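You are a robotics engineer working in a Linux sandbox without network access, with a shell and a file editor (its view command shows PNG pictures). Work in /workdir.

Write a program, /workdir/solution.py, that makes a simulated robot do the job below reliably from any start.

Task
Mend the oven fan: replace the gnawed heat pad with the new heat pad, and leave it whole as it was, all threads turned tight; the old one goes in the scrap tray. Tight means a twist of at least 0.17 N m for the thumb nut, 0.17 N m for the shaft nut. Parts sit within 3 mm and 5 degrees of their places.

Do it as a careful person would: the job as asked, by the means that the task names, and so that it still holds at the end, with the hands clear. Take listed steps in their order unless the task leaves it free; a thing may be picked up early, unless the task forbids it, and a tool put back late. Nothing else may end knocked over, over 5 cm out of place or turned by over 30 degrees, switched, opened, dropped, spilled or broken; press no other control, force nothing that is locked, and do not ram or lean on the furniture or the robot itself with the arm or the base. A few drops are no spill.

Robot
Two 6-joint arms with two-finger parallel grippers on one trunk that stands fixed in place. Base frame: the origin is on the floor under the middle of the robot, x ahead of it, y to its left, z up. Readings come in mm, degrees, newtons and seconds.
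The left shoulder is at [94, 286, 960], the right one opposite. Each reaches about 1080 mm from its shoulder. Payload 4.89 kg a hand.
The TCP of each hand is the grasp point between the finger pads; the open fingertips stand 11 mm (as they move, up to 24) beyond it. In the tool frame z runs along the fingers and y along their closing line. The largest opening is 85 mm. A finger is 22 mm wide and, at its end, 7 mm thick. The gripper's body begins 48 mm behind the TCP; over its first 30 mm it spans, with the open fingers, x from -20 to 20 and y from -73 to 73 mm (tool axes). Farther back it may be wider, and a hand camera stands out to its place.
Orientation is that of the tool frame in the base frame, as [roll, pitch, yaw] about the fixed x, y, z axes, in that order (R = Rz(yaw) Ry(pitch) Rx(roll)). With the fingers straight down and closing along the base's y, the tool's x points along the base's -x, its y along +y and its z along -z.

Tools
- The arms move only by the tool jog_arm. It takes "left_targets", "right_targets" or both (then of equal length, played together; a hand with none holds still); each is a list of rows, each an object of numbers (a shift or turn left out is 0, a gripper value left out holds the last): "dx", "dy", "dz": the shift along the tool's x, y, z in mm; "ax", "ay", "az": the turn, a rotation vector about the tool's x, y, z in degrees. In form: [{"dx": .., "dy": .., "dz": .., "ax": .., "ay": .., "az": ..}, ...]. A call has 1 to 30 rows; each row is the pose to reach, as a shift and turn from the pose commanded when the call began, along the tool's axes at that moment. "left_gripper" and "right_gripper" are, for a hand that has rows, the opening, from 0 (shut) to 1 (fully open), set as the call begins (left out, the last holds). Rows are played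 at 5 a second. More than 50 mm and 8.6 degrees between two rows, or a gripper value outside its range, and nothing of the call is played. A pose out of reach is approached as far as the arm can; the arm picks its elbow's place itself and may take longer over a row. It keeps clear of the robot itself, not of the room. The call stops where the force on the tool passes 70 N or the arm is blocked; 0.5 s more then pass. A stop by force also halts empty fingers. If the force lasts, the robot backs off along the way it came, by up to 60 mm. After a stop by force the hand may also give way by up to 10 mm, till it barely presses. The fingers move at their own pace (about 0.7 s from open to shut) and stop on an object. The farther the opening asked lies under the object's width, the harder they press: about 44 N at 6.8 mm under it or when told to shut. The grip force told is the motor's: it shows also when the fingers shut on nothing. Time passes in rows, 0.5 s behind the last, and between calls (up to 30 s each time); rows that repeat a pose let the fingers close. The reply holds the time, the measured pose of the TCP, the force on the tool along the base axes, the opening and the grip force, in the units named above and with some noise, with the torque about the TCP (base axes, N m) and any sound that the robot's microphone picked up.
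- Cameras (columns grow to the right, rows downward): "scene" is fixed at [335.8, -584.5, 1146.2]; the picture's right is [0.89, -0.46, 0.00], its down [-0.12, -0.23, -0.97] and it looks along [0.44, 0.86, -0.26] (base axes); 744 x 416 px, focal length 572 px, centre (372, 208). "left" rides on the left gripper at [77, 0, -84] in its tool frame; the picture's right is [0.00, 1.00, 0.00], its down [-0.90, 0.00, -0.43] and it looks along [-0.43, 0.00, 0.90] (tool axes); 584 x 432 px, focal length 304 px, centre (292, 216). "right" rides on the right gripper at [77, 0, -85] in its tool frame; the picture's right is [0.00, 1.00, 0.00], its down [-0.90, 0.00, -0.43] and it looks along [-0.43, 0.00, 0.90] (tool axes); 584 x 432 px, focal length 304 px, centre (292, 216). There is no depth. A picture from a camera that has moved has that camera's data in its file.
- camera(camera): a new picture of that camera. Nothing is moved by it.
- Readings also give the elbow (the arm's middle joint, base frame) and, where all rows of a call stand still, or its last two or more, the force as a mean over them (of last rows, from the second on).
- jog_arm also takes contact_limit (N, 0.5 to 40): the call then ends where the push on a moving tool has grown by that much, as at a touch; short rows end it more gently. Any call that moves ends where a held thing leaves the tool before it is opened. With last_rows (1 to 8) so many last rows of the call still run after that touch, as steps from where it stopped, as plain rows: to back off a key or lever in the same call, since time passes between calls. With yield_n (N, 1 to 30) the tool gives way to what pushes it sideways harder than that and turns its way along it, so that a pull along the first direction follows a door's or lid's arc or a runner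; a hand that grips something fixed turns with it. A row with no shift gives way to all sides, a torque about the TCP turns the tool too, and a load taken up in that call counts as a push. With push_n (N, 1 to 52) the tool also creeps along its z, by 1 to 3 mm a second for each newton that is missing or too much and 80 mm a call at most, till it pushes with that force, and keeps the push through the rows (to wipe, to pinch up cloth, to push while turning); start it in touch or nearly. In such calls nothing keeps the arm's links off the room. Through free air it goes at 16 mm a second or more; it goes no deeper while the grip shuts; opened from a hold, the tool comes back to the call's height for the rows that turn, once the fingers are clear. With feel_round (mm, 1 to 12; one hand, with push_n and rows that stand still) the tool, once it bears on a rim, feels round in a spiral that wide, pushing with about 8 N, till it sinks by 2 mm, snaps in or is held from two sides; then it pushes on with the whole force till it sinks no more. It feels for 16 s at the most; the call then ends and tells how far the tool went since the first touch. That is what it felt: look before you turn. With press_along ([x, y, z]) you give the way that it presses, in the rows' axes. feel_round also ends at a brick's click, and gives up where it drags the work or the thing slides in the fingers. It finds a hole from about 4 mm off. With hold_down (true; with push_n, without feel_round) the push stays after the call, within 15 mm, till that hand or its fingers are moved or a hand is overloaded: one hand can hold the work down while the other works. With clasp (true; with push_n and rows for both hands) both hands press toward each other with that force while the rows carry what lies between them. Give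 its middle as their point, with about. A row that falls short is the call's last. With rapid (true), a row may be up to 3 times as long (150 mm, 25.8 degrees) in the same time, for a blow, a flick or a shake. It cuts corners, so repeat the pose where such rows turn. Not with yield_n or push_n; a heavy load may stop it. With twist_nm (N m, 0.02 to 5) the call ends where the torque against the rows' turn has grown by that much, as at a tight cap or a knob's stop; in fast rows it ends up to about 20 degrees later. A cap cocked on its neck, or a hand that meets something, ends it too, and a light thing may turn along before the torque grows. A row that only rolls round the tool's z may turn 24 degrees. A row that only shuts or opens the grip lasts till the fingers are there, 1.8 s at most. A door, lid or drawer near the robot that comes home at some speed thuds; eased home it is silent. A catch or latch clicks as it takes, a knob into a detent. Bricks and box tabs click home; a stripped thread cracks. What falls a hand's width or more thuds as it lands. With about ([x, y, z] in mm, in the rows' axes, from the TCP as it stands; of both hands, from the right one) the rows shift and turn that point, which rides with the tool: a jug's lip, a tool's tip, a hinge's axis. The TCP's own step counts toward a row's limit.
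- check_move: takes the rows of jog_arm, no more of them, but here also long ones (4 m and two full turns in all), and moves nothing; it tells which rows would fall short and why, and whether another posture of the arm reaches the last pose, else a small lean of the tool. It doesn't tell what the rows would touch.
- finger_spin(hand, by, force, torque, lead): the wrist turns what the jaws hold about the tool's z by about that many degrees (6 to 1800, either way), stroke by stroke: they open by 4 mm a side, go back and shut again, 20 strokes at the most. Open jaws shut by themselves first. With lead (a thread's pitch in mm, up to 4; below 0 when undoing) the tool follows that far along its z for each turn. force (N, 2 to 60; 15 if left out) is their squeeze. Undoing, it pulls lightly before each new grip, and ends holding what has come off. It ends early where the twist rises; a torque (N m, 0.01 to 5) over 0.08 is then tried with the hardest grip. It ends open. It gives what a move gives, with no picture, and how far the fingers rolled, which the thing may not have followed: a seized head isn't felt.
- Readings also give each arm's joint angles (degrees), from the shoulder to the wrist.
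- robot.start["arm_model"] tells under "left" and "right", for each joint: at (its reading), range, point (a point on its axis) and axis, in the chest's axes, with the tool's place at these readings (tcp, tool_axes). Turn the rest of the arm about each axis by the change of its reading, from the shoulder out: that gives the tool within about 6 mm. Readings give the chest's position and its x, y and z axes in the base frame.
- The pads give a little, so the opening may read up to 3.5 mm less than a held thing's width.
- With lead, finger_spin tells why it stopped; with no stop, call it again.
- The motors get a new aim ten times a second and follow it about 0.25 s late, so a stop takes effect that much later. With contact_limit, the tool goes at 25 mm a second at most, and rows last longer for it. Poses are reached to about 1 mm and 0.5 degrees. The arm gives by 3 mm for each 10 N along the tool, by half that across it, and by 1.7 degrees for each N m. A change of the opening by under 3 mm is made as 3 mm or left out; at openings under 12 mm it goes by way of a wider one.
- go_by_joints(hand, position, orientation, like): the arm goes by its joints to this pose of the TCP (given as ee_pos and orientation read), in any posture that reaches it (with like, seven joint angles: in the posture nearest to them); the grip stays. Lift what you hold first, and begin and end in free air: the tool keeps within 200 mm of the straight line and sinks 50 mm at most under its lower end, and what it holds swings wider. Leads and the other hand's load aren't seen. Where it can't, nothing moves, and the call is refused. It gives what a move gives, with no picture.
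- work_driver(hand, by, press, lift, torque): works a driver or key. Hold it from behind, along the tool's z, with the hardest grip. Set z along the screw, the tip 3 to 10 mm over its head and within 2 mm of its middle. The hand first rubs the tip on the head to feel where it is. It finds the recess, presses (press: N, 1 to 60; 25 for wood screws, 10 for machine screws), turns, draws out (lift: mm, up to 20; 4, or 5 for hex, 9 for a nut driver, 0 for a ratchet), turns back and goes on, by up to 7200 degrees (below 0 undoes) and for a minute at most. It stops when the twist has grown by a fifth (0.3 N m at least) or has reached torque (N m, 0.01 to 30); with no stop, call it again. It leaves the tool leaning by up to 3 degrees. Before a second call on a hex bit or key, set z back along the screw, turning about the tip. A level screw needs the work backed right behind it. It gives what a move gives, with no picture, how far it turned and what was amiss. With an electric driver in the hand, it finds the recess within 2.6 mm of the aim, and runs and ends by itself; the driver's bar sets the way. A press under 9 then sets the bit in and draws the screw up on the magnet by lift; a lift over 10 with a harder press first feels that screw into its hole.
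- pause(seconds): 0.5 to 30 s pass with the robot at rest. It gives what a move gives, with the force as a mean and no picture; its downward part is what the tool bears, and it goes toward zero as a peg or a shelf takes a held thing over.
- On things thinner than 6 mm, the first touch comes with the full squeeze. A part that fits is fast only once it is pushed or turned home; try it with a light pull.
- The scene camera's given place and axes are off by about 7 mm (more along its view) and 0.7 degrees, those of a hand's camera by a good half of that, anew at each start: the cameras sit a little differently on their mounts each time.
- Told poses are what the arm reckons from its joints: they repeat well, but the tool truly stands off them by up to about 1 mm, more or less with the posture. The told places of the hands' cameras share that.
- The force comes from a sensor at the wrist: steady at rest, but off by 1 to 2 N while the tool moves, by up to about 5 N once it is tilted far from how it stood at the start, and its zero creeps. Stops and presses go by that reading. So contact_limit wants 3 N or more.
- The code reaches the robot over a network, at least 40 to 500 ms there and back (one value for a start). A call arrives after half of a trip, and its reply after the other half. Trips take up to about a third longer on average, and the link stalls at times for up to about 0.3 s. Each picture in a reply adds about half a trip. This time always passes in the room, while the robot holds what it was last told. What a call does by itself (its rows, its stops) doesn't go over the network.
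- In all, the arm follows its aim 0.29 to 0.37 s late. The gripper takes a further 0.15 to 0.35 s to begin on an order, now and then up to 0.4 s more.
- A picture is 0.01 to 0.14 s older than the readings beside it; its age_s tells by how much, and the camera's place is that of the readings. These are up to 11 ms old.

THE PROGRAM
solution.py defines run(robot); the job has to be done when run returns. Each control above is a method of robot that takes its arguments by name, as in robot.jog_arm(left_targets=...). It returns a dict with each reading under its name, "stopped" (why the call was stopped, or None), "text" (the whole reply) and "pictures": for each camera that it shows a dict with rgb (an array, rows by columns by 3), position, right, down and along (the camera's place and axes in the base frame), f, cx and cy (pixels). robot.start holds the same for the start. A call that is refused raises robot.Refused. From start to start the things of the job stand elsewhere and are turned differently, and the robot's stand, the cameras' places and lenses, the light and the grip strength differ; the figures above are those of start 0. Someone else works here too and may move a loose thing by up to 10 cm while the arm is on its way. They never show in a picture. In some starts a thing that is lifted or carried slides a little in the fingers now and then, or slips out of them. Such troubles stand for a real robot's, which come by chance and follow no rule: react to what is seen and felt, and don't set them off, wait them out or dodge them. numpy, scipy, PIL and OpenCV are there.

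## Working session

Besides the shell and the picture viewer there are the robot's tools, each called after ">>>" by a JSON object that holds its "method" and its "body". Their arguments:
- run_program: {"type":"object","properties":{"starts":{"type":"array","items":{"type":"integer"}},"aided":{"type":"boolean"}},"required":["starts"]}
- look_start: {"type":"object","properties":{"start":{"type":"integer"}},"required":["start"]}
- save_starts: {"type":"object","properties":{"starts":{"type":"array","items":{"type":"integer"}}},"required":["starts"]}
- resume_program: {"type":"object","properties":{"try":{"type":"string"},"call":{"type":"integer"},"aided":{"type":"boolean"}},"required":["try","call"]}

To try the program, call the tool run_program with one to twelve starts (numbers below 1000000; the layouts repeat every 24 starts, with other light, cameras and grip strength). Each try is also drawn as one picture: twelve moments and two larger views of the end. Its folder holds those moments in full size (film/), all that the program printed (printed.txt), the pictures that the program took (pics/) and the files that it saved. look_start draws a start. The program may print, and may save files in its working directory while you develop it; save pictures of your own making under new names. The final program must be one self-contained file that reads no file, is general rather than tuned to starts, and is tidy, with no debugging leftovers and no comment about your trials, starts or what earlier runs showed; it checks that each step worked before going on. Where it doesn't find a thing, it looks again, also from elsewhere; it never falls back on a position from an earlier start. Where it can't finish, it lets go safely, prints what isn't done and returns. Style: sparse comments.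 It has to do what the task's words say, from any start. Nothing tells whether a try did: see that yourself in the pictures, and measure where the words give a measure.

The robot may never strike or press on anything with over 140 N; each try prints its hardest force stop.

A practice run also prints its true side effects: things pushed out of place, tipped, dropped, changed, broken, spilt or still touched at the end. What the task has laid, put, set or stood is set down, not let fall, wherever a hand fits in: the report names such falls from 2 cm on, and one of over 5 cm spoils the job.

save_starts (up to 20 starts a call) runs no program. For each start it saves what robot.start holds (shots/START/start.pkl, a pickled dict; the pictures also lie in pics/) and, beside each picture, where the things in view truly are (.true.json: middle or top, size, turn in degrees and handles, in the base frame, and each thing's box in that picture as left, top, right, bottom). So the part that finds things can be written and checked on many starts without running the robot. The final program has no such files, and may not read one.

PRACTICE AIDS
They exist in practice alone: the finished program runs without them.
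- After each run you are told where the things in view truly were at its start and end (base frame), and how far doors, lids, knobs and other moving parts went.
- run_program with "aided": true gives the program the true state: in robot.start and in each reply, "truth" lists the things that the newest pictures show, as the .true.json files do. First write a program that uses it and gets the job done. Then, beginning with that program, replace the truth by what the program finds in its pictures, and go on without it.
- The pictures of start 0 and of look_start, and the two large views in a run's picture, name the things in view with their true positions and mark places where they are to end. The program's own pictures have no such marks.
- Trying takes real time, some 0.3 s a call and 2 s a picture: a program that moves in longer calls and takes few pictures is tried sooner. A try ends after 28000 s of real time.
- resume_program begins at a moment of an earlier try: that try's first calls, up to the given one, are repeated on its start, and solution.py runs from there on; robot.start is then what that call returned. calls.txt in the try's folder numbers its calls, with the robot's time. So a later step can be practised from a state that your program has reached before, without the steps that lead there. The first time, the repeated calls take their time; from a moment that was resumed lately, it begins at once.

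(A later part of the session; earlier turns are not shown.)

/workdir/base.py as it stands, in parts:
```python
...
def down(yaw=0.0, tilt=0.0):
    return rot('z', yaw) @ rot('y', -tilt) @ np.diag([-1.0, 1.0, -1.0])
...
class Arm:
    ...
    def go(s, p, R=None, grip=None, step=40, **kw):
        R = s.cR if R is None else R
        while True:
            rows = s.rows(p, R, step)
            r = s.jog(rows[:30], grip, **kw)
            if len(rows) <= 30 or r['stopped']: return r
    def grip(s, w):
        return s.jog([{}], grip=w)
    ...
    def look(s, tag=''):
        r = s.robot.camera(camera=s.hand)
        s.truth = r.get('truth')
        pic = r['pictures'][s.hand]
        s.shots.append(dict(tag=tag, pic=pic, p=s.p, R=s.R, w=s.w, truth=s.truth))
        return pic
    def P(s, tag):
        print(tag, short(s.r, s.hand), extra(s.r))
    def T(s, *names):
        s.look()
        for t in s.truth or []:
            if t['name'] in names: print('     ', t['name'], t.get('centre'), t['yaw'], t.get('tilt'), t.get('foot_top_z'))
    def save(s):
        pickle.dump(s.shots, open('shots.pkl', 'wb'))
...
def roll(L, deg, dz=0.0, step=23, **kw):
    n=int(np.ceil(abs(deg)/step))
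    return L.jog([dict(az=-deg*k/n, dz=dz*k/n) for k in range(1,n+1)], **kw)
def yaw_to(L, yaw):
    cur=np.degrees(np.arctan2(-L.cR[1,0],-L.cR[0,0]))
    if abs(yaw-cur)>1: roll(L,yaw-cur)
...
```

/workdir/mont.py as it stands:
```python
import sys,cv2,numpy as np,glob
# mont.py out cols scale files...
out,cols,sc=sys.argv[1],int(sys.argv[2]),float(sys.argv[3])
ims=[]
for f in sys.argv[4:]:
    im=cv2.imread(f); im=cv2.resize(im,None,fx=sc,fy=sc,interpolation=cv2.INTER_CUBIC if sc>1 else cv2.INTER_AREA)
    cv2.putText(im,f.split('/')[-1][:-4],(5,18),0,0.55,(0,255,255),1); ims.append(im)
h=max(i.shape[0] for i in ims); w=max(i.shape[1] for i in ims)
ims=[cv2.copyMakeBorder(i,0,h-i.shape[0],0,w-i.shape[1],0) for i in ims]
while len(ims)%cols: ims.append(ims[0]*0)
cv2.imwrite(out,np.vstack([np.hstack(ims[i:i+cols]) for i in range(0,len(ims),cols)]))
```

View /workdir/m.png

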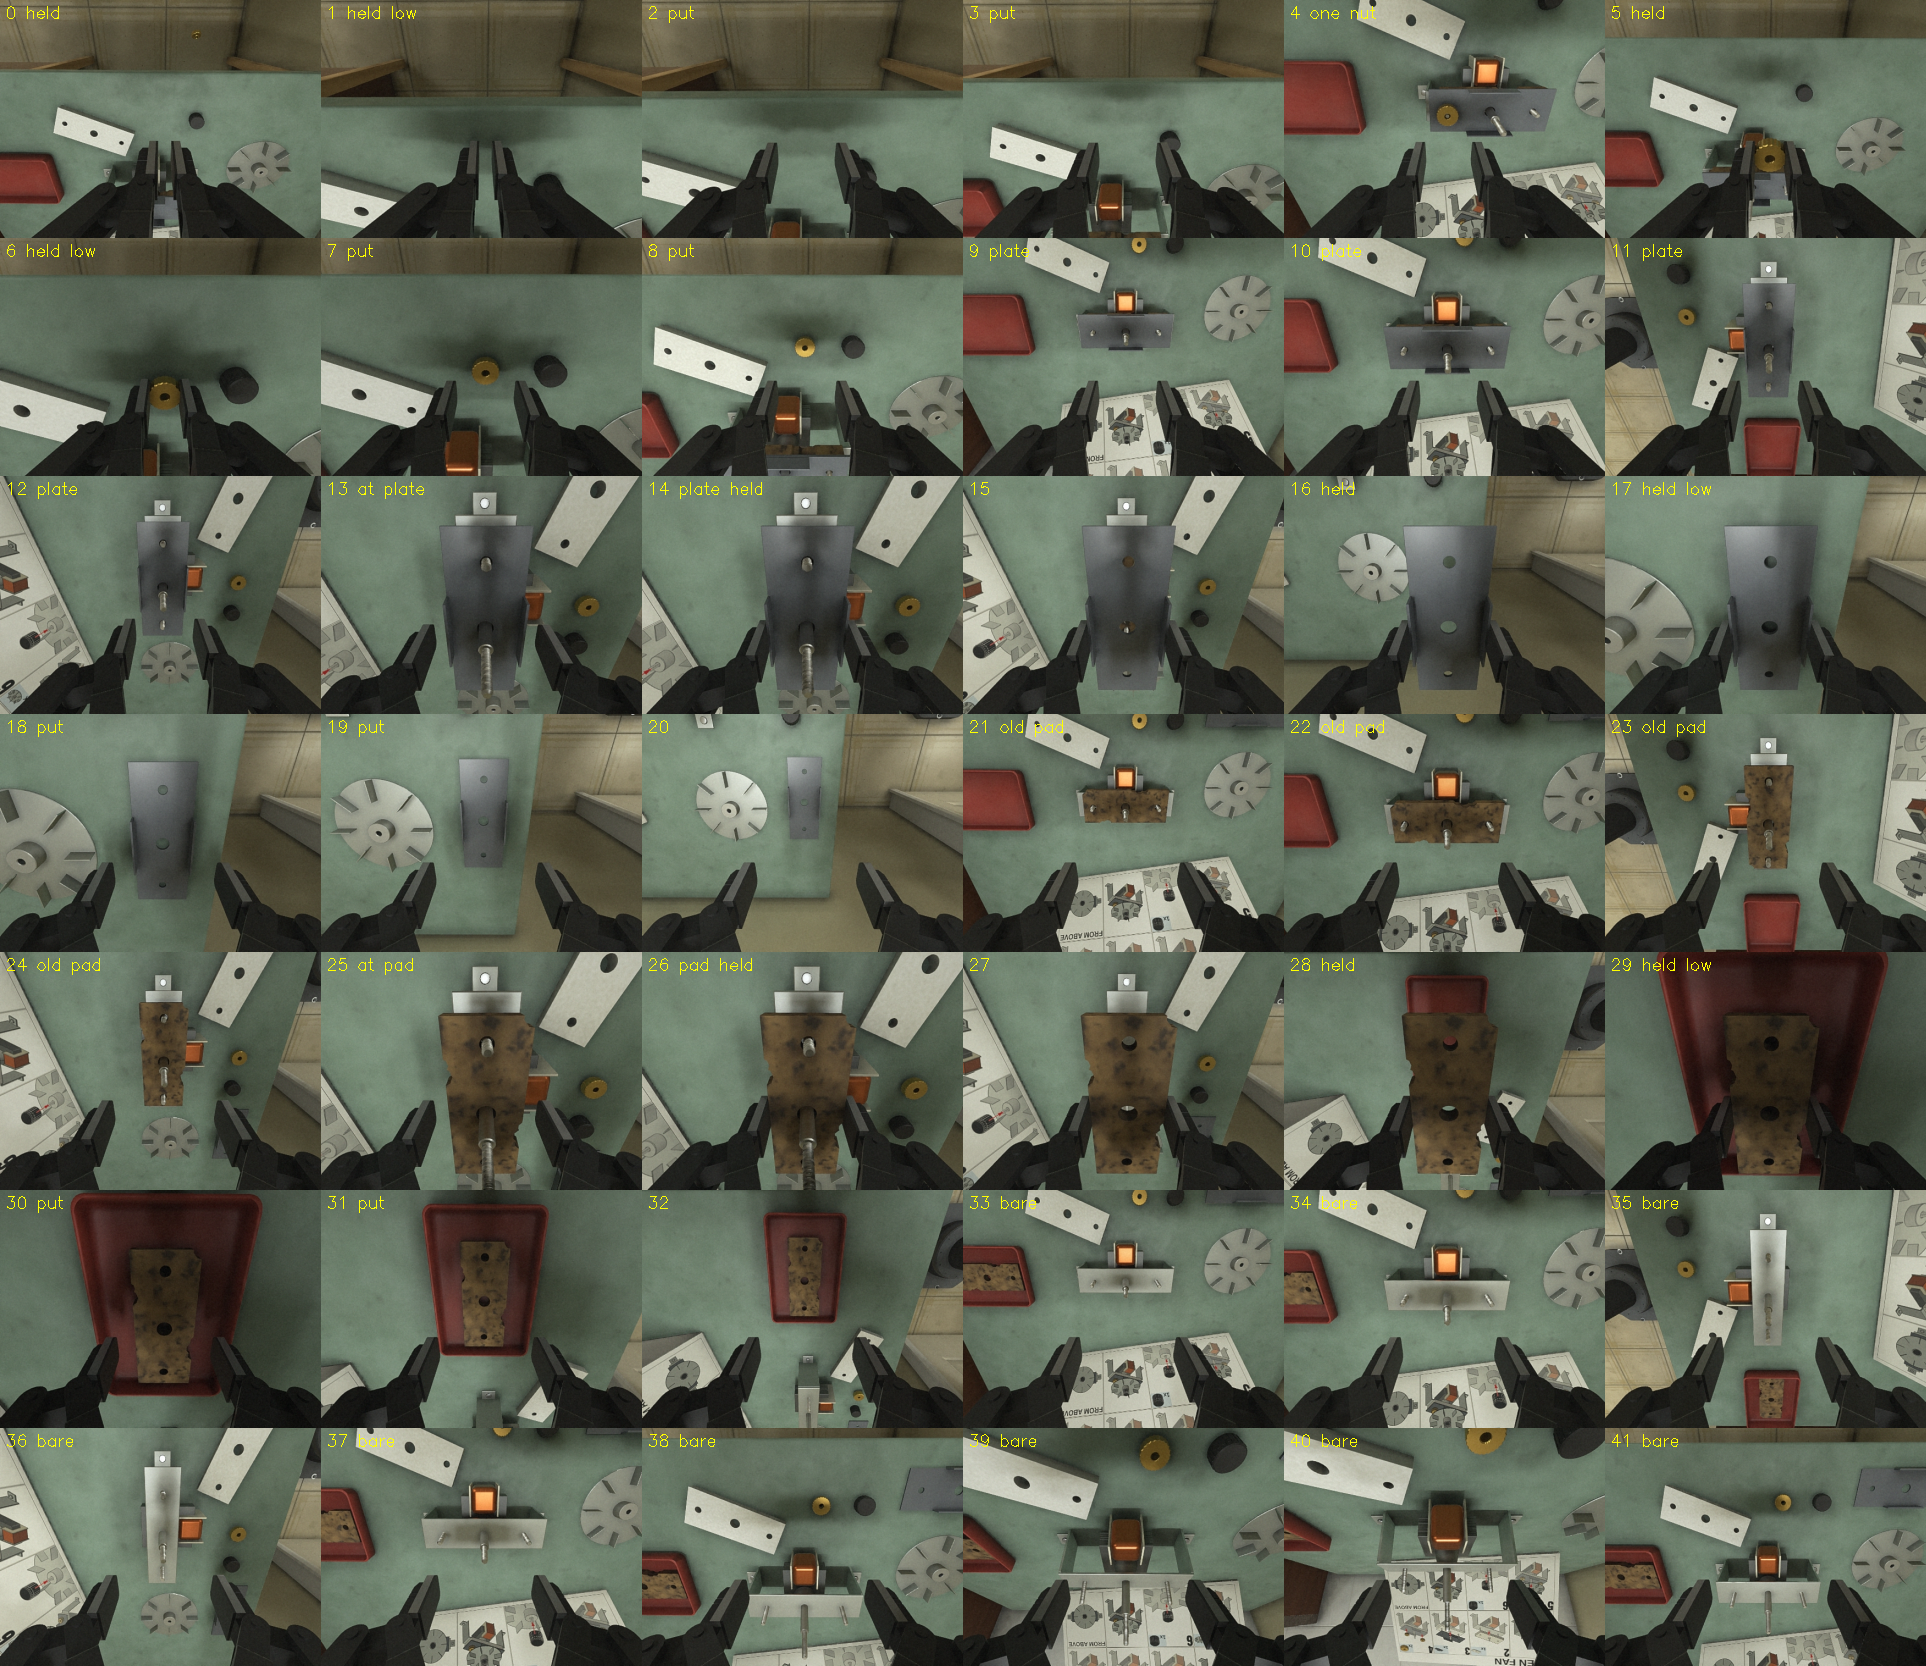

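```bash
cd /workdir; sed -n 205,218p runs/009_start0/calls.txt; cat base.py > solution.py; cat >> solution.py <<'E'
def run(robot):
    L = Arm(robot, 'left')
    L.go((L.cp[0],L.cp[1],930)); L.P('up'); L.T('thumb nut')
    yaw_to(L,0); L.P('yaw'); L.T('thumb nut')
    L.go((640,270,930),down(0)); L.P('over'); L.T('thumb nut')
    robot.pause(seconds=2); L.T('thumb nut')
    L.save()
E
```

```text
205 513.1 s jog_arm
206 514.6 s jog_arm
207 514.7 s camera
208 515.6 s jog_arm
209 516.8 s jog_arm
210 518.9 s jog_arm
211 520.9 s jog_arm
212 520.9 s camera
213 522.5 s jog_arm
214 522.5 s camera
215 525.0 s jog_arm
216 526.3 s jog_arm
217 527.2 s jog_arm
218 527.3 s camera
```

>>> {"method": "resume_program", "body": {"try": "008_start0", "call": 208, "aided": true}}

```text
start 0: the program ran to its end; ended at 524 s after 8 calls; force stops 0; side effects: fan nut is still touched; picture: runs/010_start0/film.png
truly, at the start (base frame, mm): new heat pad middle [715.0, 146.0, 746.0], turned 67.0 degrees; clamp plate middle [818.0, 247.0, 831.0], turned -90.0 degrees; fan impeller middle [818.0, 247.0, 859.0], turned -90.0 degrees; thumb nut middle [818.0, 299.0, 833.0], turned -90.0 degrees; thumb nut middle [818.0, 195.0, 833.0], turned -90.0 degrees; shaft nut middle [818.0, 247.0, 877.0], turned -90.0 degrees; gnawed heat pad middle [818.0, 247.0, 816.0], turned -90.0 degrees; scrap tray top [827.0, -40.0, 744.0], turned -90.0 degrees
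truly, at the end (base frame, mm): new heat pad middle [715.0, 146.0, 746.0], turned 67.0 degrees; clamp plate middle [818.0, 247.0, 831.0], turned -90.0 degrees; fan impeller middle [801.0, 470.0, 749.0], turned -89.0 degrees; thumb nut middle [640.0, 270.0, 911.0], turned 79.0 degrees; thumb nut middle [818.0, 195.0, 833.0], turned -90.0 degrees; shaft nut middle [690.0, 330.0, 749.0], turned -115.0 degrees; gnawed heat pad middle [818.0, 247.0, 816.0], turned -90.0 degrees; scrap tray top [827.0, -40.0, 744.0], turned -90.0 degrees; scrap tray middle [827.0, -40.0, 752.0], turned -90.0 degrees
up t=516.8 p=[818.5, 299.0, 929.9] o=[179.7, 0.0, -40.1] f=[-0.8, -0.7, -1.6] m=[0.08, -0.12, -0.02] w=24.5 g=43.9 
      thumb nut [819.0, 298.0, 911.0] -141.0 0 [904.0, 918.0]
      thumb nut [818.0, 195.0, 833.0] -90.0 0 [826.0, 840.0]
yaw t=519.1 p=[818.5, 298.9, 930.2] o=[179.9, 0.0, -179.7] f=[-0.5, -0.8, -1.3] m=[0.11, -0.09, -0.01] w=24.5 g=43.5 
      thumb nut [818.0, 299.0, 911.0] 79.0 0 [904.0, 918.0]
      thumb nut [818.0, 195.0, 833.0] -90.0 0 [826.0, 840.0]
over t=520.9 p=[639.5, 270.1, 929.3] o=[179.9, 0.0, -179.6] f=[-0.4, -0.9, -0.9] m=[0.13, -0.06, 0.0] w=24.5 g=44.0 
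      thumb nut [639.0, 270.0, 911.0] 79.0 0 [904.0, 918.0]
      thumb nut [818.0, 195.0, 833.0] -90.0 0 [826.0, 840.0]
      thumb nut [640.0, 270.0, 911.0] 79.0 0 [904.0, 918.0]
      thumb nut [818.0, 195.0, 833.0] -90.0 0 [826.0, 840.0]
```

```bash
cd /workdir; cat base.py > solution.py; cat >> solution.py <<'E'
def run(robot):
    L = Arm(robot, 'left')
    L.go((L.cp[0],L.cp[1],930)); L.P('up')
    yaw_to(L,0); L.P('yaw')
    L.go((640,270,930),down(0)); L.P('over'); L.T('thumb nut')
    robot.pause(seconds=2); L.T('thumb nut')
    L.save()
E
python3 mont.py m.png 2 1 runs/009_start0/pics/$(ls runs/009_start0/pics | grep left.png | head -2 | tail -1) runs/010_start0/pics/$(ls runs/010_start0/pics | grep left.png | tail -1); ls runs/009_start0/pics | head; ls runs/009_start0/film
```

```text
245_left.json
245_left.png
247_left.json
247_left.png
252_left.json
252_left.png
254_left.json
254_left.png
257_left.json
257_left.png
00_404s.png
01_426s.png
02_448s.png
03_472s.png
04_498s.png
05_525s.png
06_586s.png
07_618s.png
08_650s.png
09_685s.png
10_723s.png
11_745s.png
```

>>> {"method": "resume_program", "body": {"try": "008_start0", "call": 208, "aided": true}}

```text
start 0: the program ran to its end; ended at 524 s after 6 calls; force stops 0; side effects: fan nut is still touched; picture: runs/011_start0/film.png
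truly, at the start (base frame, mm): new heat pad middle [715.0, 146.0, 746.0], turned 67.0 degrees; clamp plate middle [818.0, 247.0, 831.0], turned -90.0 degrees; fan impeller middle [818.0, 247.0, 859.0], turned -90.0 degrees; thumb nut middle [818.0, 299.0, 833.0], turned -90.0 degrees; thumb nut middle [818.0, 195.0, 833.0], turned -90.0 degrees; shaft nut middle [818.0, 247.0, 877.0], turned -90.0 degrees; gnawed heat pad middle [818.0, 247.0, 816.0], turned -90.0 degrees; scrap tray top [827.0, -40.0, 744.0], turned -90.0 degrees
truly, at the end (base frame, mm): new heat pad middle [715.0, 146.0, 746.0], turned 67.0 degrees; clamp plate middle [818.0, 247.0, 831.0], turned -90.0 degrees; fan impeller middle [801.0, 470.0, 749.0], turned -89.0 degrees; thumb nut middle [639.0, 270.0, 911.0], turned 79.0 degrees; thumb nut middle [818.0, 195.0, 833.0], turned -90.0 degrees; shaft nut middle [690.0, 330.0, 749.0], turned -115.0 degrees; gnawed heat pad middle [818.0, 247.0, 816.0], turned -90.0 degrees; scrap tray top [827.0, -40.0, 744.0], turned -90.0 degrees; scrap tray middle [827.0, -40.0, 752.0], turned -90.0 degrees
up t=516.8 p=[818.5, 299.0, 929.9] o=[179.7, 0.0, -40.1] f=[-0.8, -0.7, -1.6] m=[0.08, -0.12, -0.02] w=24.5 g=43.9 
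yaw t=518.9 p=[818.5, 298.9, 930.2] o=[179.9, 0.0, -179.7] f=[-0.6, -0.8, -1.2] m=[0.1, -0.09, -0.01] w=24.5 g=43.8 
over t=520.6 p=[639.7, 270.2, 929.4] o=[179.9, 0.0, -179.6] f=[-0.6, -0.5, -1.2] m=[0.05, -0.09, -0.02] w=24.5 g=43.0 
      thumb nut [639.0, 270.0, 911.0] 79.0 0 [904.0, 918.0]
      thumb nut [818.0, 195.0, 833.0] -90.0 0 [826.0, 840.0]
      thumb nut [639.0, 270.0, 911.0] 79.0 0 [904.0, 918.0]
      thumb nut [818.0, 195.0, 833.0] -90.0 0 [826.0, 840.0]
```

```bash
cd /workdir; cat > cal0.py <<'E'
import pickle,numpy as np,cv2
from scipy.optimize import least_squares
from scipy.spatial.transform import Rotation as Rot
data=[(d[0],d[1],d[2]) for d in pickle.load(open('runs/006_start0/cal.pkl','rb'))]
for r in ('007','009'):
    data+=[(s['pic'],s['p'],s['R']) for s in pickle.load(open(f'runs/{r}_start0/shots.pkl','rb'))]
def cam(pic): return np.array(pic['position']),np.array([pic['right'],pic['down'],pic['along']]).T
for pic,p,R in data[:6]:
    c,A=cam(pic); print(np.round(R.T@(c-p),2),np.round(Rot.from_matrix(R.T@A).as_euler('xyz',degrees=True),2))
u=np.array([np.cos(np.radians(67)),np.sin(np.radians(67)),0])
H=np.array([np.array([715,146,753])+k*52*u for k in(-1,0,1)])
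def proj(X,c,A,f=304.2,k1=0,cx=292,cy=216):
    q=(X-c)@A; n=q[:,:2]/q[:,2:]; n=n*(1+k1*(n**2).sum(1,keepdims=True)); return n*f+[cx,cy],q[:,2]
obs=[]
for i,(pic,p,R) in enumerate(data):
    c,A=cam(pic); g=pic['rgb'].astype(float).mean(2)
    uv,z=proj(H,c,A)
    for j in range(3):
        r=(6.5 if j==1 else 4.5)*304/z[j]
        x,y=uv[j]; m=int(r+9)
        if z[j]<0 or not(m+5<x<584-m-5 and m+5<y<432-m-5): continue
        x0,y0=int(x)-m,int(y)-m
        w=g[y0:y0+2*m,x0:x0+2*m]; hi=np.percentile(w,70); lo=w.min()
        if hi<130 or lo>hi*0.5: continue
        n,lab,st,ce=cv2.connectedComponentsWithStats((w<hi*0.72).astype('uint8'))
        for k in range(1,n):
            a=st[k]
            if a[0]>0 and a[1]>0 and a[0]+a[2]<2*m and a[1]+a[3]<2*m and a[4]>r*r*1.2: obs.append((i,j,ce[k]+[x0,y0]+0.5,a[4],z[j]))
print(len(obs))
def res(x,free):
    out=[]
    for i,j,uv,_,_ in obs:
        c,A=cam(data[i][0])
        c=c+A@x[:3]; A=A@Rot.from_rotvec(x[3:6],degrees=True).as_matrix()
        out.append(proj(x[6:15].reshape(3,3)[j:j+1],c,A,304.2+x[15]*free,x[16]*free,292+x[17]*free,216+x[18]*free)[0][0]-uv)
    return np.concatenate(out)
for free in(0,1):
    s=least_squares(res,np.r_[np.zeros(6),H.ravel(),0,0,0,0],args=(free,),loss='soft_l1',f_scale=0.4)
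    print(np.round(s.x,2),np.median(abs(s.fun)),s.fun.std())
    P=s.x[6:15].reshape(3,3); print(np.linalg.norm(P[2]-P[0]))
E
python3 cal0.py
```

```text
[ 77.6  -0.4 -84.4] [-2.560e+01  1.000e-02  9.006e+01]
[ 7.778e+01  2.000e-02 -8.424e+01] [-2.553e+01 -6.000e-02  9.005e+01]
[ 7.725e+01  5.000e-02 -8.404e+01] [-25.5   -0.12  90.03]
[ 76.58   0.67 -84.13] [-25.47  -0.12  89.98]
[ 77.2   -0.23 -84.  ] [-25.52   0.    89.99]
[ 76.85  -0.63 -84.  ] [-25.5    0.1   90.01]
114
[-2.8100e+00 -2.5000e+00 -1.8800e+00 -4.0000e-02 -1.5000e-01 -5.0000e-02
  6.9501e+02  9.7860e+01  7.5253e+02  7.1492e+02  1.4581e+02  7.5240e+02
  7.3487e+02  1.9387e+02  7.5267e+02  0.0000e+00  0.0000e+00  0.0000e+00
  0.0000e+00] 0.11824743747684607 0.23901966974232264
103.95855561366469
[-2.8200e+00 -2.5500e+00 -1.2200e+00 -2.0000e-02 -1.3000e-01 -4.0000e-02
  6.9497e+02  9.7860e+01  7.5271e+02  7.1489e+02  1.4580e+02  7.5253e+02
  7.3488e+02  1.9389e+02  7.5275e+02 -7.5000e-01 -0.0000e+00  1.0000e-01
 -2.2000e-01] 0.12117908843410419 0.23382796152222068
104.00119304106991
```

```bash
cd /workdir; cat >> cal0.py <<'E'
np.set_printoptions(suppress=True,precision=2,linewidth=200)
rel=np.array([R.T@(cam(pic)[0]-p) for pic,p,R in data]); print(rel.mean(0),rel.std(0))
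w=np.array([cam(pic)[0]-(p+R@rel.mean(0)) for pic,p,R in data]); print(w.mean(0),w.std(0))
for (pic,p,R),ww in list(zip(data,w))[:45]: print(p, np.round(np.degrees(np.arctan2(-R[1,0],-R[0,0]))), ww)
M=Rot.from_matrix([R.T@cam(pic)[1] for pic,p,R in data]); M0=M.mean(); print((M*M0.inv()).as_rotvec(degrees=True).std(0))
def res2(x):
    out=[]
    for i,j,uv,_,_ in obs:
        _,p,R=data[i]; c=p+R@rel.mean(0); A=R@M0.as_matrix()
        c=c+A@x[:3]; A=A@Rot.from_rotvec(x[3:6],degrees=True).as_matrix()
        out.append(proj(x[6:15].reshape(3,3)[j:j+1],c,A)[0][0]-uv)
    return np.concatenate(out)
s=least_squares(res2,np.r_[np.zeros(6),H.ravel()],loss='soft_l1',f_scale=0.4)
print(np.round(s.x,2),np.median(abs(s.fun)),s.fun.std())
E
python3 cal0.py | tail -50
```

```text
104.00119304106991
[ 77.22  -0.18 -84.21] [0.31 0.43 0.2 ]
[-0.27 -0.27 -0.01] [0.29 0.25 0.2 ]
[798.  206.1 904.3] -0.0 [-0.38 -0.22  0.19]
[755.3 253.4 956.4] 45.0 [-0.53 -0.26  0.03]
[775.5 253.9 934. ] 90.0 [-0.22 -0.04 -0.17]
[782.3 253.  901.4] 135.0 [-1.05 -0.14 -0.07]
[811.4 192.4 945.4] -0.0 [ 0.02 -0.06 -0.21]
[764.6 227.4 934.4] -45.0 [-0.06 -0.58 -0.2 ]
[758.  195.  903.3] -90.0 [-0.51 -0.51 -0.14]
[732.9 216.1 940. ] -135.0 [-0.67 -1.15  0.16]
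[797.  213.2 961.1] 0.0 [-0.14 -0.29 -0.37]
[818.5 230.9 940.7] 0.0 [ 0.06 -0.39 -0.07]
[689.6 330.2 959.6] 0.0 [-0.13 -0.06  0.16]
[690.4 330.2 779.7] 0.0 [-0.13 -0.36 -0.14]
[689.2 329.6 799.9] 0.0 [-0.03 -0.16  0.36]
[689.  329.6 859.9] 0.0 [-0.13 -0.16 -0.04]
[689.4 329.5 960.9] 0.0 [-0.23 -0.16 -0.24]
[817.6 246.  940. ] -0.0 [ 0.32 -0.28 -0.08]
[817.6 246.5 879.9] -0.0 [-0.03 -0.33 -0.04]
[817.6 246.5 880. ] -0.0 [-0.03 -0.33 -0.04]
[817.9 246.6 915.2] -0.0 [-0.13  0.07  0.26]
[799.9 470.3 960.4] 0.0 [-0.08 -0.26 -0.11]
[800.6 470.2 782.3] 0.0 [-0.08 -0.11 -0.21]
[799.2 470.  799.6] 0.0 [ 0.02 -0.61  0.29]
[799.5 470.  860.1] 0.0 [-0.38 -0.71  0.29]
[799.5 469.8 960. ] 0.0 [-0.38 -0.51 -0.01]
[ 816.4  246.4 1000.3] -0.0 [-0.04 -0.19  0.03]
[816.9 247.3 930.1] -0.0 [-0.08 -0.44 -0.21]
[816.9 247.4 930.3] 90.0 [-0.59 -0.24  0.03]
[817.6 247.  930.1] -0.0 [-0.44 -0.25 -0.07]
[817.6 247.  930.1] -90.0 [-0.21 -0.82 -0.01]
[817.6 247.1 930.3] -0.0 [-0.03 -0.25  0.13]
[759.5 246.8 929.8] -0.0 [ 0.01 -0.35 -0.04]
[720.  247.1 899.7] 0.0 [ 0.01 -0.57  0.06]
[729.7 247.  860.4] -0.0 [-0.02  0.03 -0.22]
[729.9 247.1 849.4] -0.0 [-0.27 -0.48  0.36]
[719.9 246.6 930.6] -0.0 [ 0.22 -0.44  0.09]
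[818.2 299.  852.8] 90.0 [-0.62 -0.08 -0.11]
[818.2 299.  853. ] 90.0 [-0.57 -0.18 -0.11]
[639.3 269.8 929.9] 0.0 [-0.19 -0.24  0.09]
[640.2 269.9 777.9] -0.0 [-0.34 -0.54 -0.37]
[639.3 270.2 800.4] -0.0 [-0.19 -0.31  0.06]
[640.1 269.8 860.4] -0.0 [-0.09 -0.21  0.16]
[818.  194.5 929. ] -0.0 [ 0.07 -0.31 -0.34]
[689.5 270.3 929.6] 0.0 [ 0.06 -0.01  0.53]
[689.5 269.8 778.4] 0.0 [ 0.06 -0.01 -0.47]
[690.2 269.7 800. ] 0.0 [ 0.11 -0.31  0.06]
[0.07 0.05 0.03]
[ -2.61  -2.49  -1.99  -0.06  -0.15  -0.03 694.98  98.15 752.84 714.82 146.23 752.83 734.81 194.24 752.85] 0.1360841352994413 0.26539126409388075
```

```bash
cd /workdir; cat > meas.py <<'E'
import pickle,numpy as np,cv2
from scipy.spatial.transform import Rotation as Rot
S={r:pickle.load(open(f'runs/{r}_start0/shots.pkl','rb')) for r in('007','009')}
def cam(s):
    pic=s['pic']; c,A=np.array(pic['position']),np.array([pic['right'],pic['down'],pic['along']]).T
    return c+A@[-2.81,-2.5,-1.88],A@Rot.from_rotvec([-.04,-.15,-.05],degrees=True).as_matrix()
def ortho(s,o,a,b,ra,rb,k):
    c,A=cam(s); U,V=np.meshgrid(np.arange(ra[0],ra[1],1/k),np.arange(rb[0],rb[1],1/k))
    X=np.array(o)+U[...,None]*a+V[...,None]*b; q=(X-c)@A; uv=(q[...,:2]/q[...,2:]*304.2+[291.5,215.5]).astype('float32')
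    im=cv2.remap(s['pic']['rgb'][:,:,::-1],uv[...,0],uv[...,1],cv2.INTER_CUBIC); im=np.clip((im/255.)**0.7*270,0,255).astype('uint8')
    ov=im.copy()
    for t in range(int(np.ceil(ra[0]/10))*10,int(ra[1]),10):
        x=int(round((t-ra[0])*k)); cv2.line(ov,(x,0),(x,9999),(255,255,0),1); cv2.putText(im,str(t),(x+1,10),0,0.35,(0,255,255)); cv2.putText(ov,str(t),(x+1,10),0,0.35,(0,255,255))
    for t in range(int(np.ceil(rb[0]/10))*10,int(rb[1]),10):
        y=int(round((t-rb[0])*k)); cv2.line(ov,(0,y),(9999,y),(255,255,0),1); cv2.putText(im,str(t),(0,y-1),0,0.35,(0,255,255)); cv2.putText(ov,str(t),(0,y-1),0,0.35,(0,255,255))
    return cv2.addWeighted(im,0.7,ov,0.3,0)
X,Y,Z=np.eye(3)
if __name__=='__main__':
    a=ortho(S['009'][40],(818,247,0),Y,-Z,(-100,100),(-890,-800),8)
    b=ortho(S['007'][23],(818,247,0),Y,-Z,(-100,100),(-890,-800),8)
    cv2.imwrite('m.png',np.vstack([a,b]))
E
python3 meas.py
```

```text
(no output)
```

View /workdir/m.png

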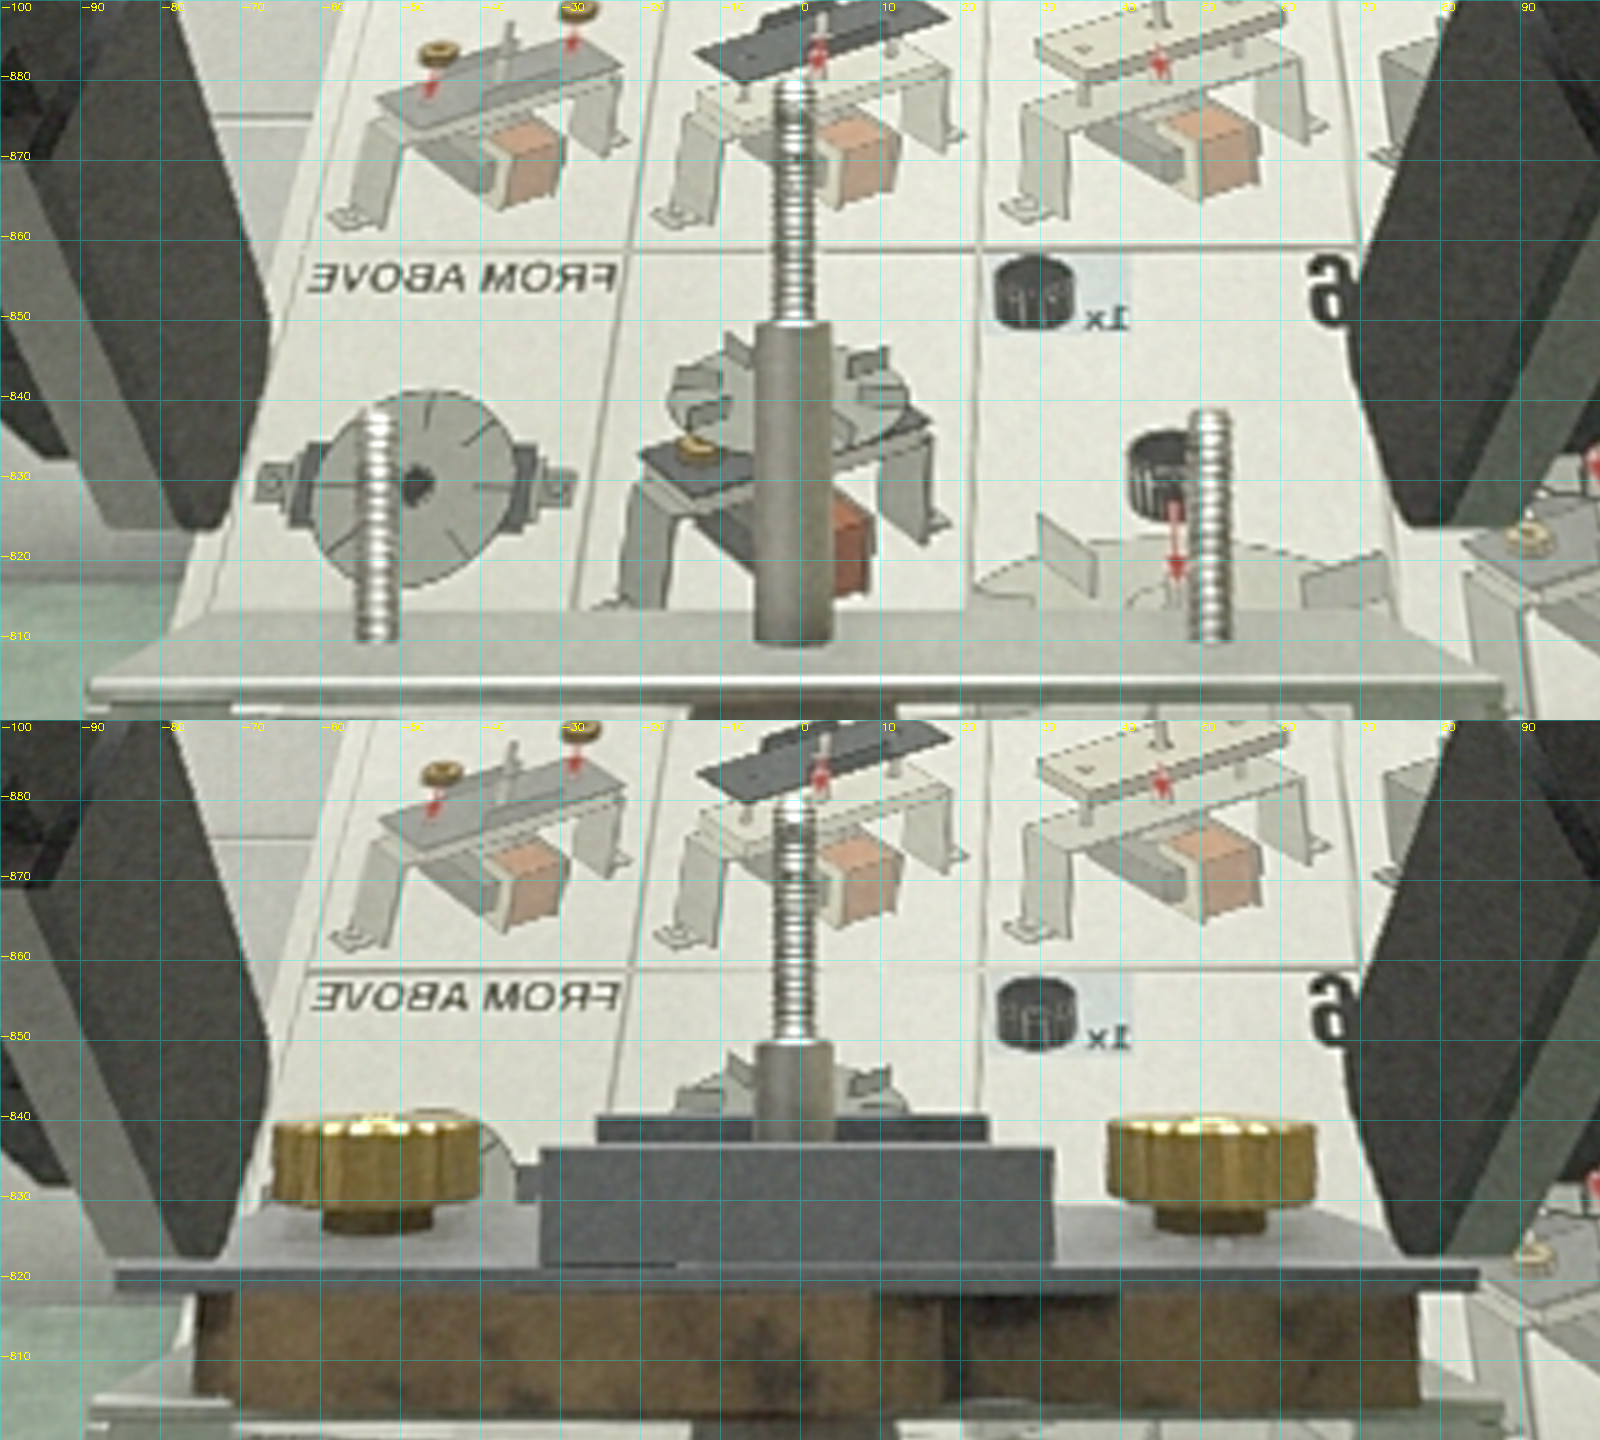

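```bash
cd /workdir; cat > m2.py <<'E'
from meas import *
a=ortho(S['009'][18],(670,460,743),Y,X,(-80,80),(-40,40),6)
b=ortho(S['009'][18],(670,460,756),Y,X,(-80,80),(-40,40),6)
c=ortho(S['009'][34],(818,247,810),Y,X,(-80,80),(-40,40),6)
d=ortho(S['009'][22],(818,247,823),Y,X,(-80,80),(-40,40),6)
e=ortho(S['007'][12],(801,470,742),Y,X,(-80,80),(-80,80),6)
f=ortho(S['007'][12],(801,470,758),Y,X,(-80,80),(-80,80),6)
cv2.imwrite('m.png',np.vstack([np.hstack([a,b]),np.hstack([c,d]),np.hstack([e,f])]))
E
python3 m2.py
```

```text
(no output)
```

View /workdir/m.png

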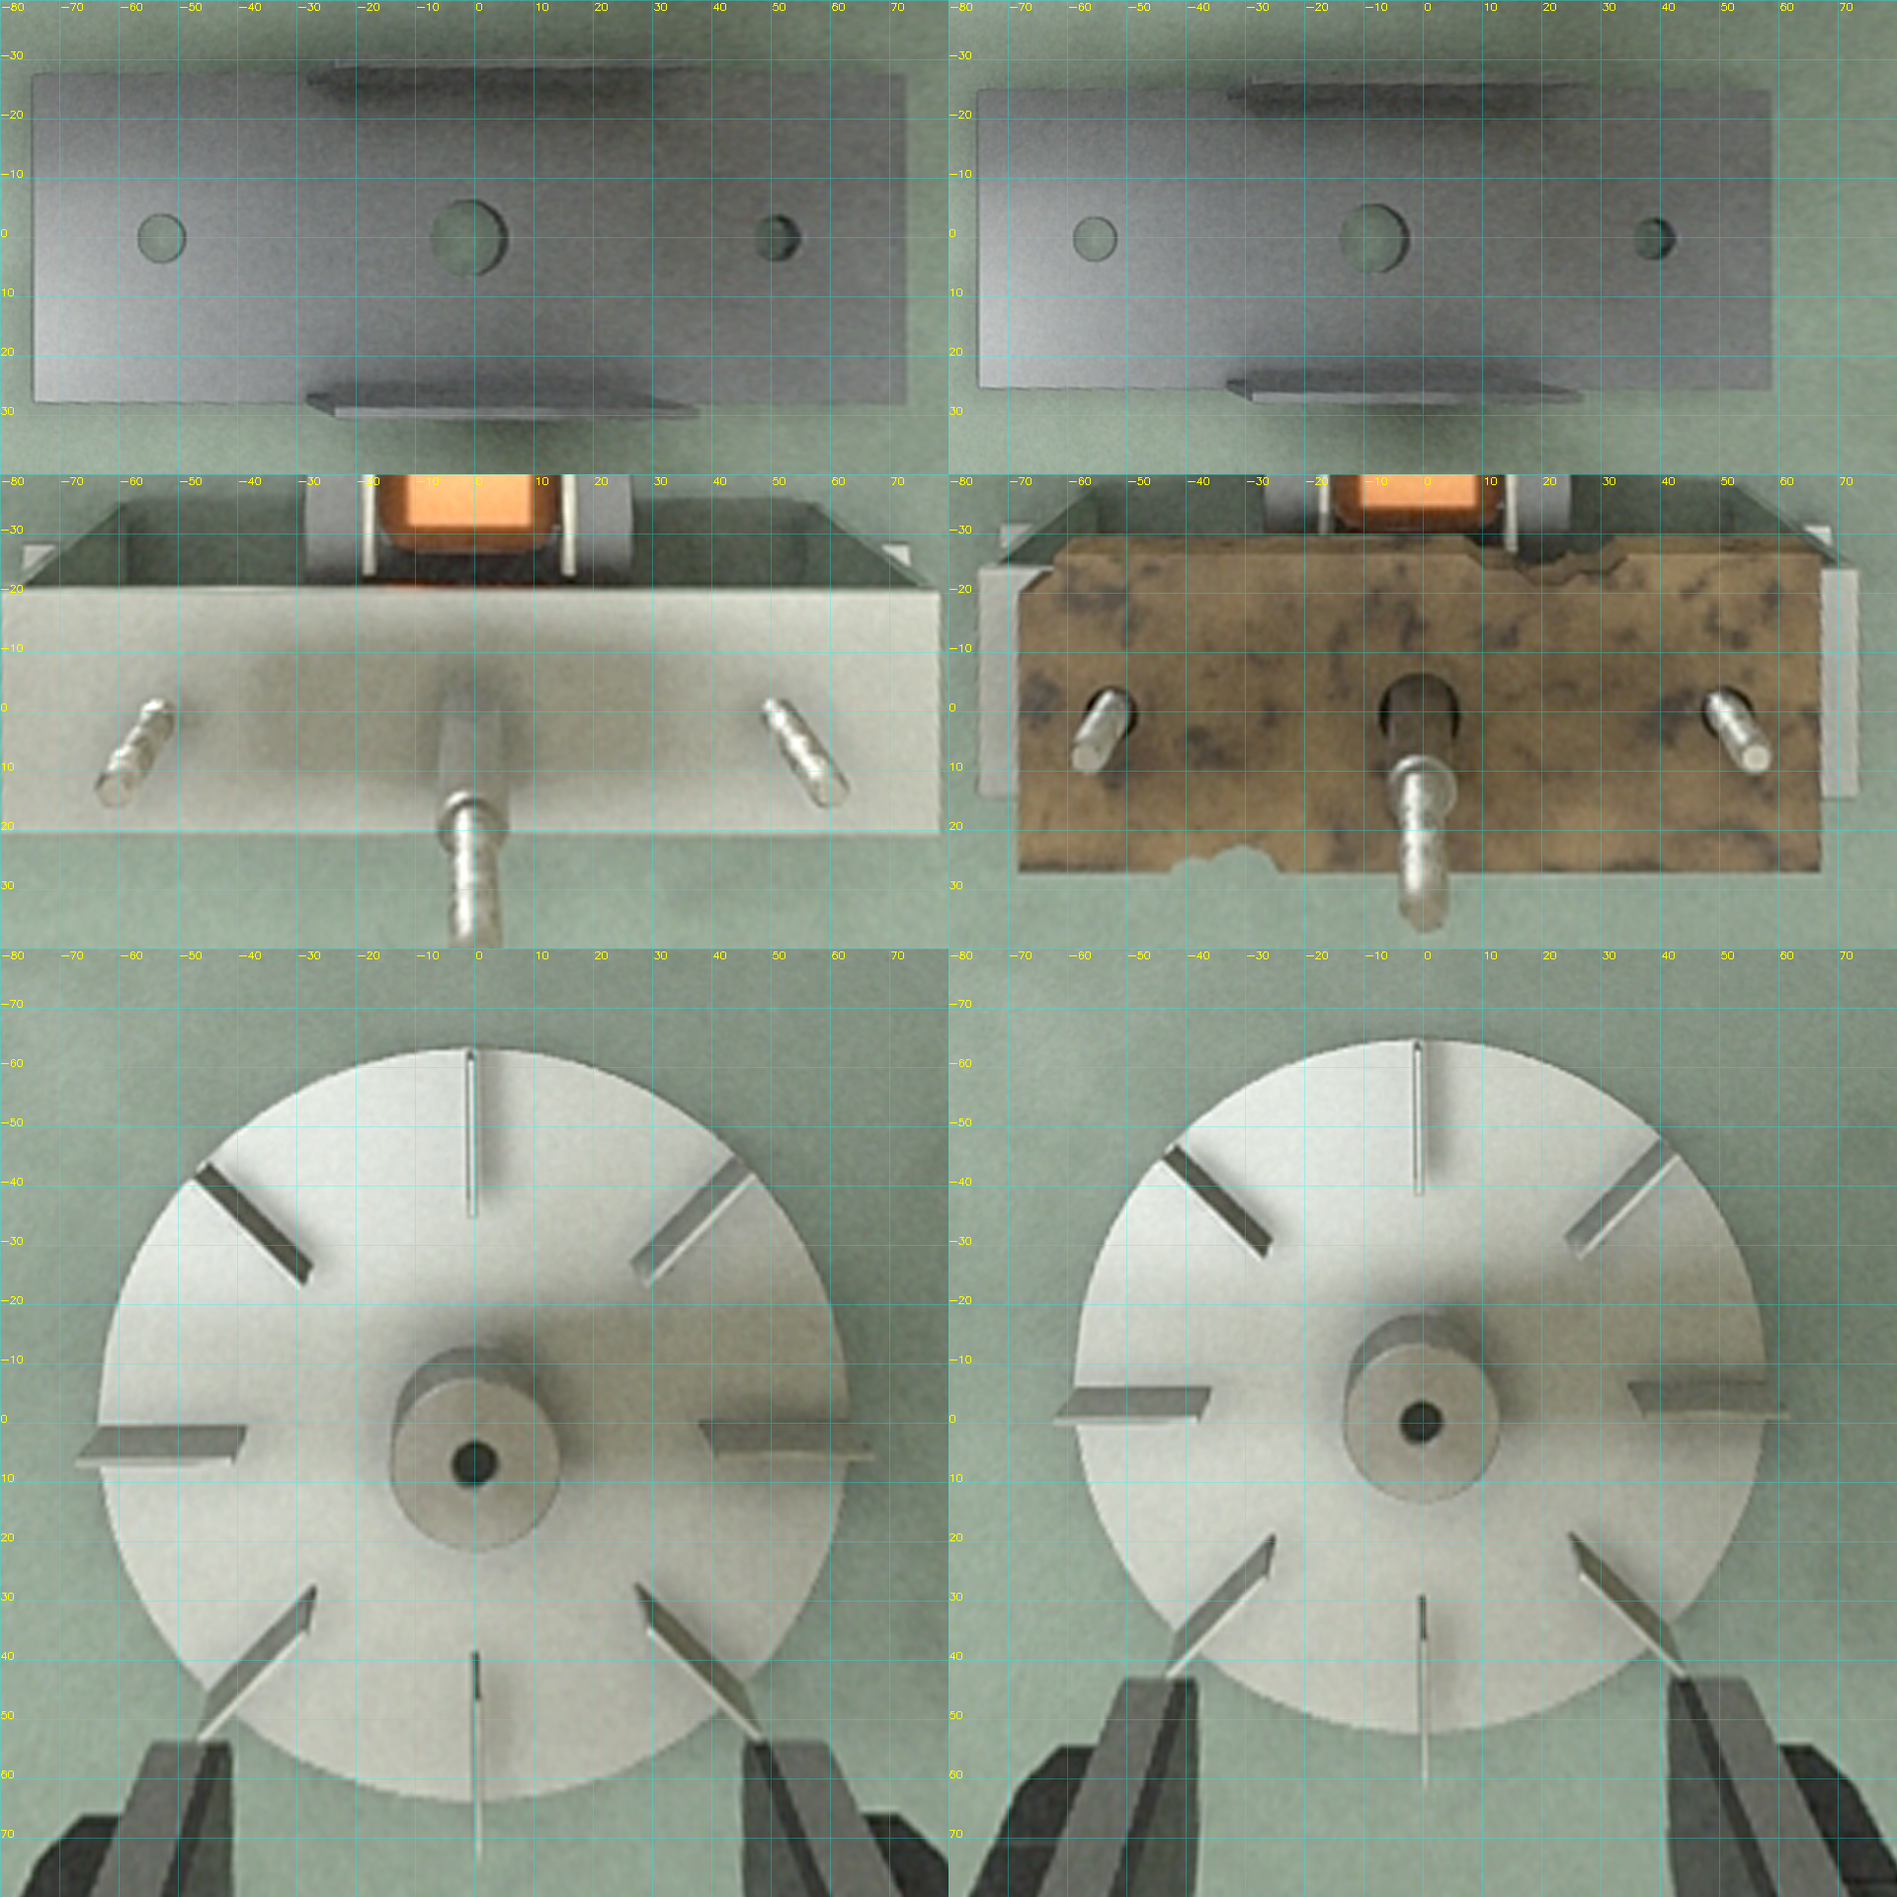

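```bash
cd /workdir; tail -1 runs/009_start0/calls.txt; cat >> base.py <<'E'
def pick(L,xy,z,yaw,wo,wc,safe=930):
    L.go((L.cp[0],L.cp[1],safe),grip=wo); yaw_to(L,yaw); L.go((*xy,safe),down(yaw))
    L.go((*xy,z+90)); L.look('before'); L.go((*xy,z+20)); L.go((*xy,z),step=4,contact_limit=4); L.look('at')
    L.grip(wc); L.P('grip'); L.look('gripped'); L.go((*xy,z+40),step=15); L.look('lifted'); L.go((*xy,safe))
E
cat base.py > solution.py; cat >> solution.py <<'E'
def run(robot):
    L = Arm(robot, 'left')
    C=(818.2,246.7)
    pick(L,(715,146),763,67,72,44)
    L.go((*C,930),down(90)); L.look('over'); L.go((*C,908)); L.look('over')
    L.go((*C,828),step=5,contact_limit=5); L.P('pad in'); L.T('new heat pad'); L.grip(72); L.go((*C,930)); L.T('new heat pad')
    pick(L,(670,460),764,90,72,40)
    L.go((*C,930),down(90)); L.look('over'); L.go((*C,908)); L.look('over')
    L.go((*C,840),step=5,contact_limit=5); L.P('plate in'); L.T('clamp plate'); L.grip(72); L.go((*C,930)); L.T('clamp plate')
    pick(L,(690,270),767,0,40,10)
    L.go((818.2,194.7,930)); yaw_to(L,140); L.go((818.2,194.7,875),down(140)); L.look('over'); L.P('over'); L.T('thumb nut')
    L.go((818.2,194.7,850),step=2,contact_limit=4); L.P('nut on'); L.T('thumb nut')
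    for k in range(10):
        L.go(L.cp-[0,0,1.0])
        roll(L,-280,dz=280/360,twist_nm=0.1); L.P('turn'); L.T('thumb nut')
        if L.r['stopped']: break
        L.grip(33); L.go(L.p+[0,0,1.0],down(-140)); roll(L,280); L.grip(10); L.P('grip')
    L.save()
E
```

```text
379 744.8 s camera
```

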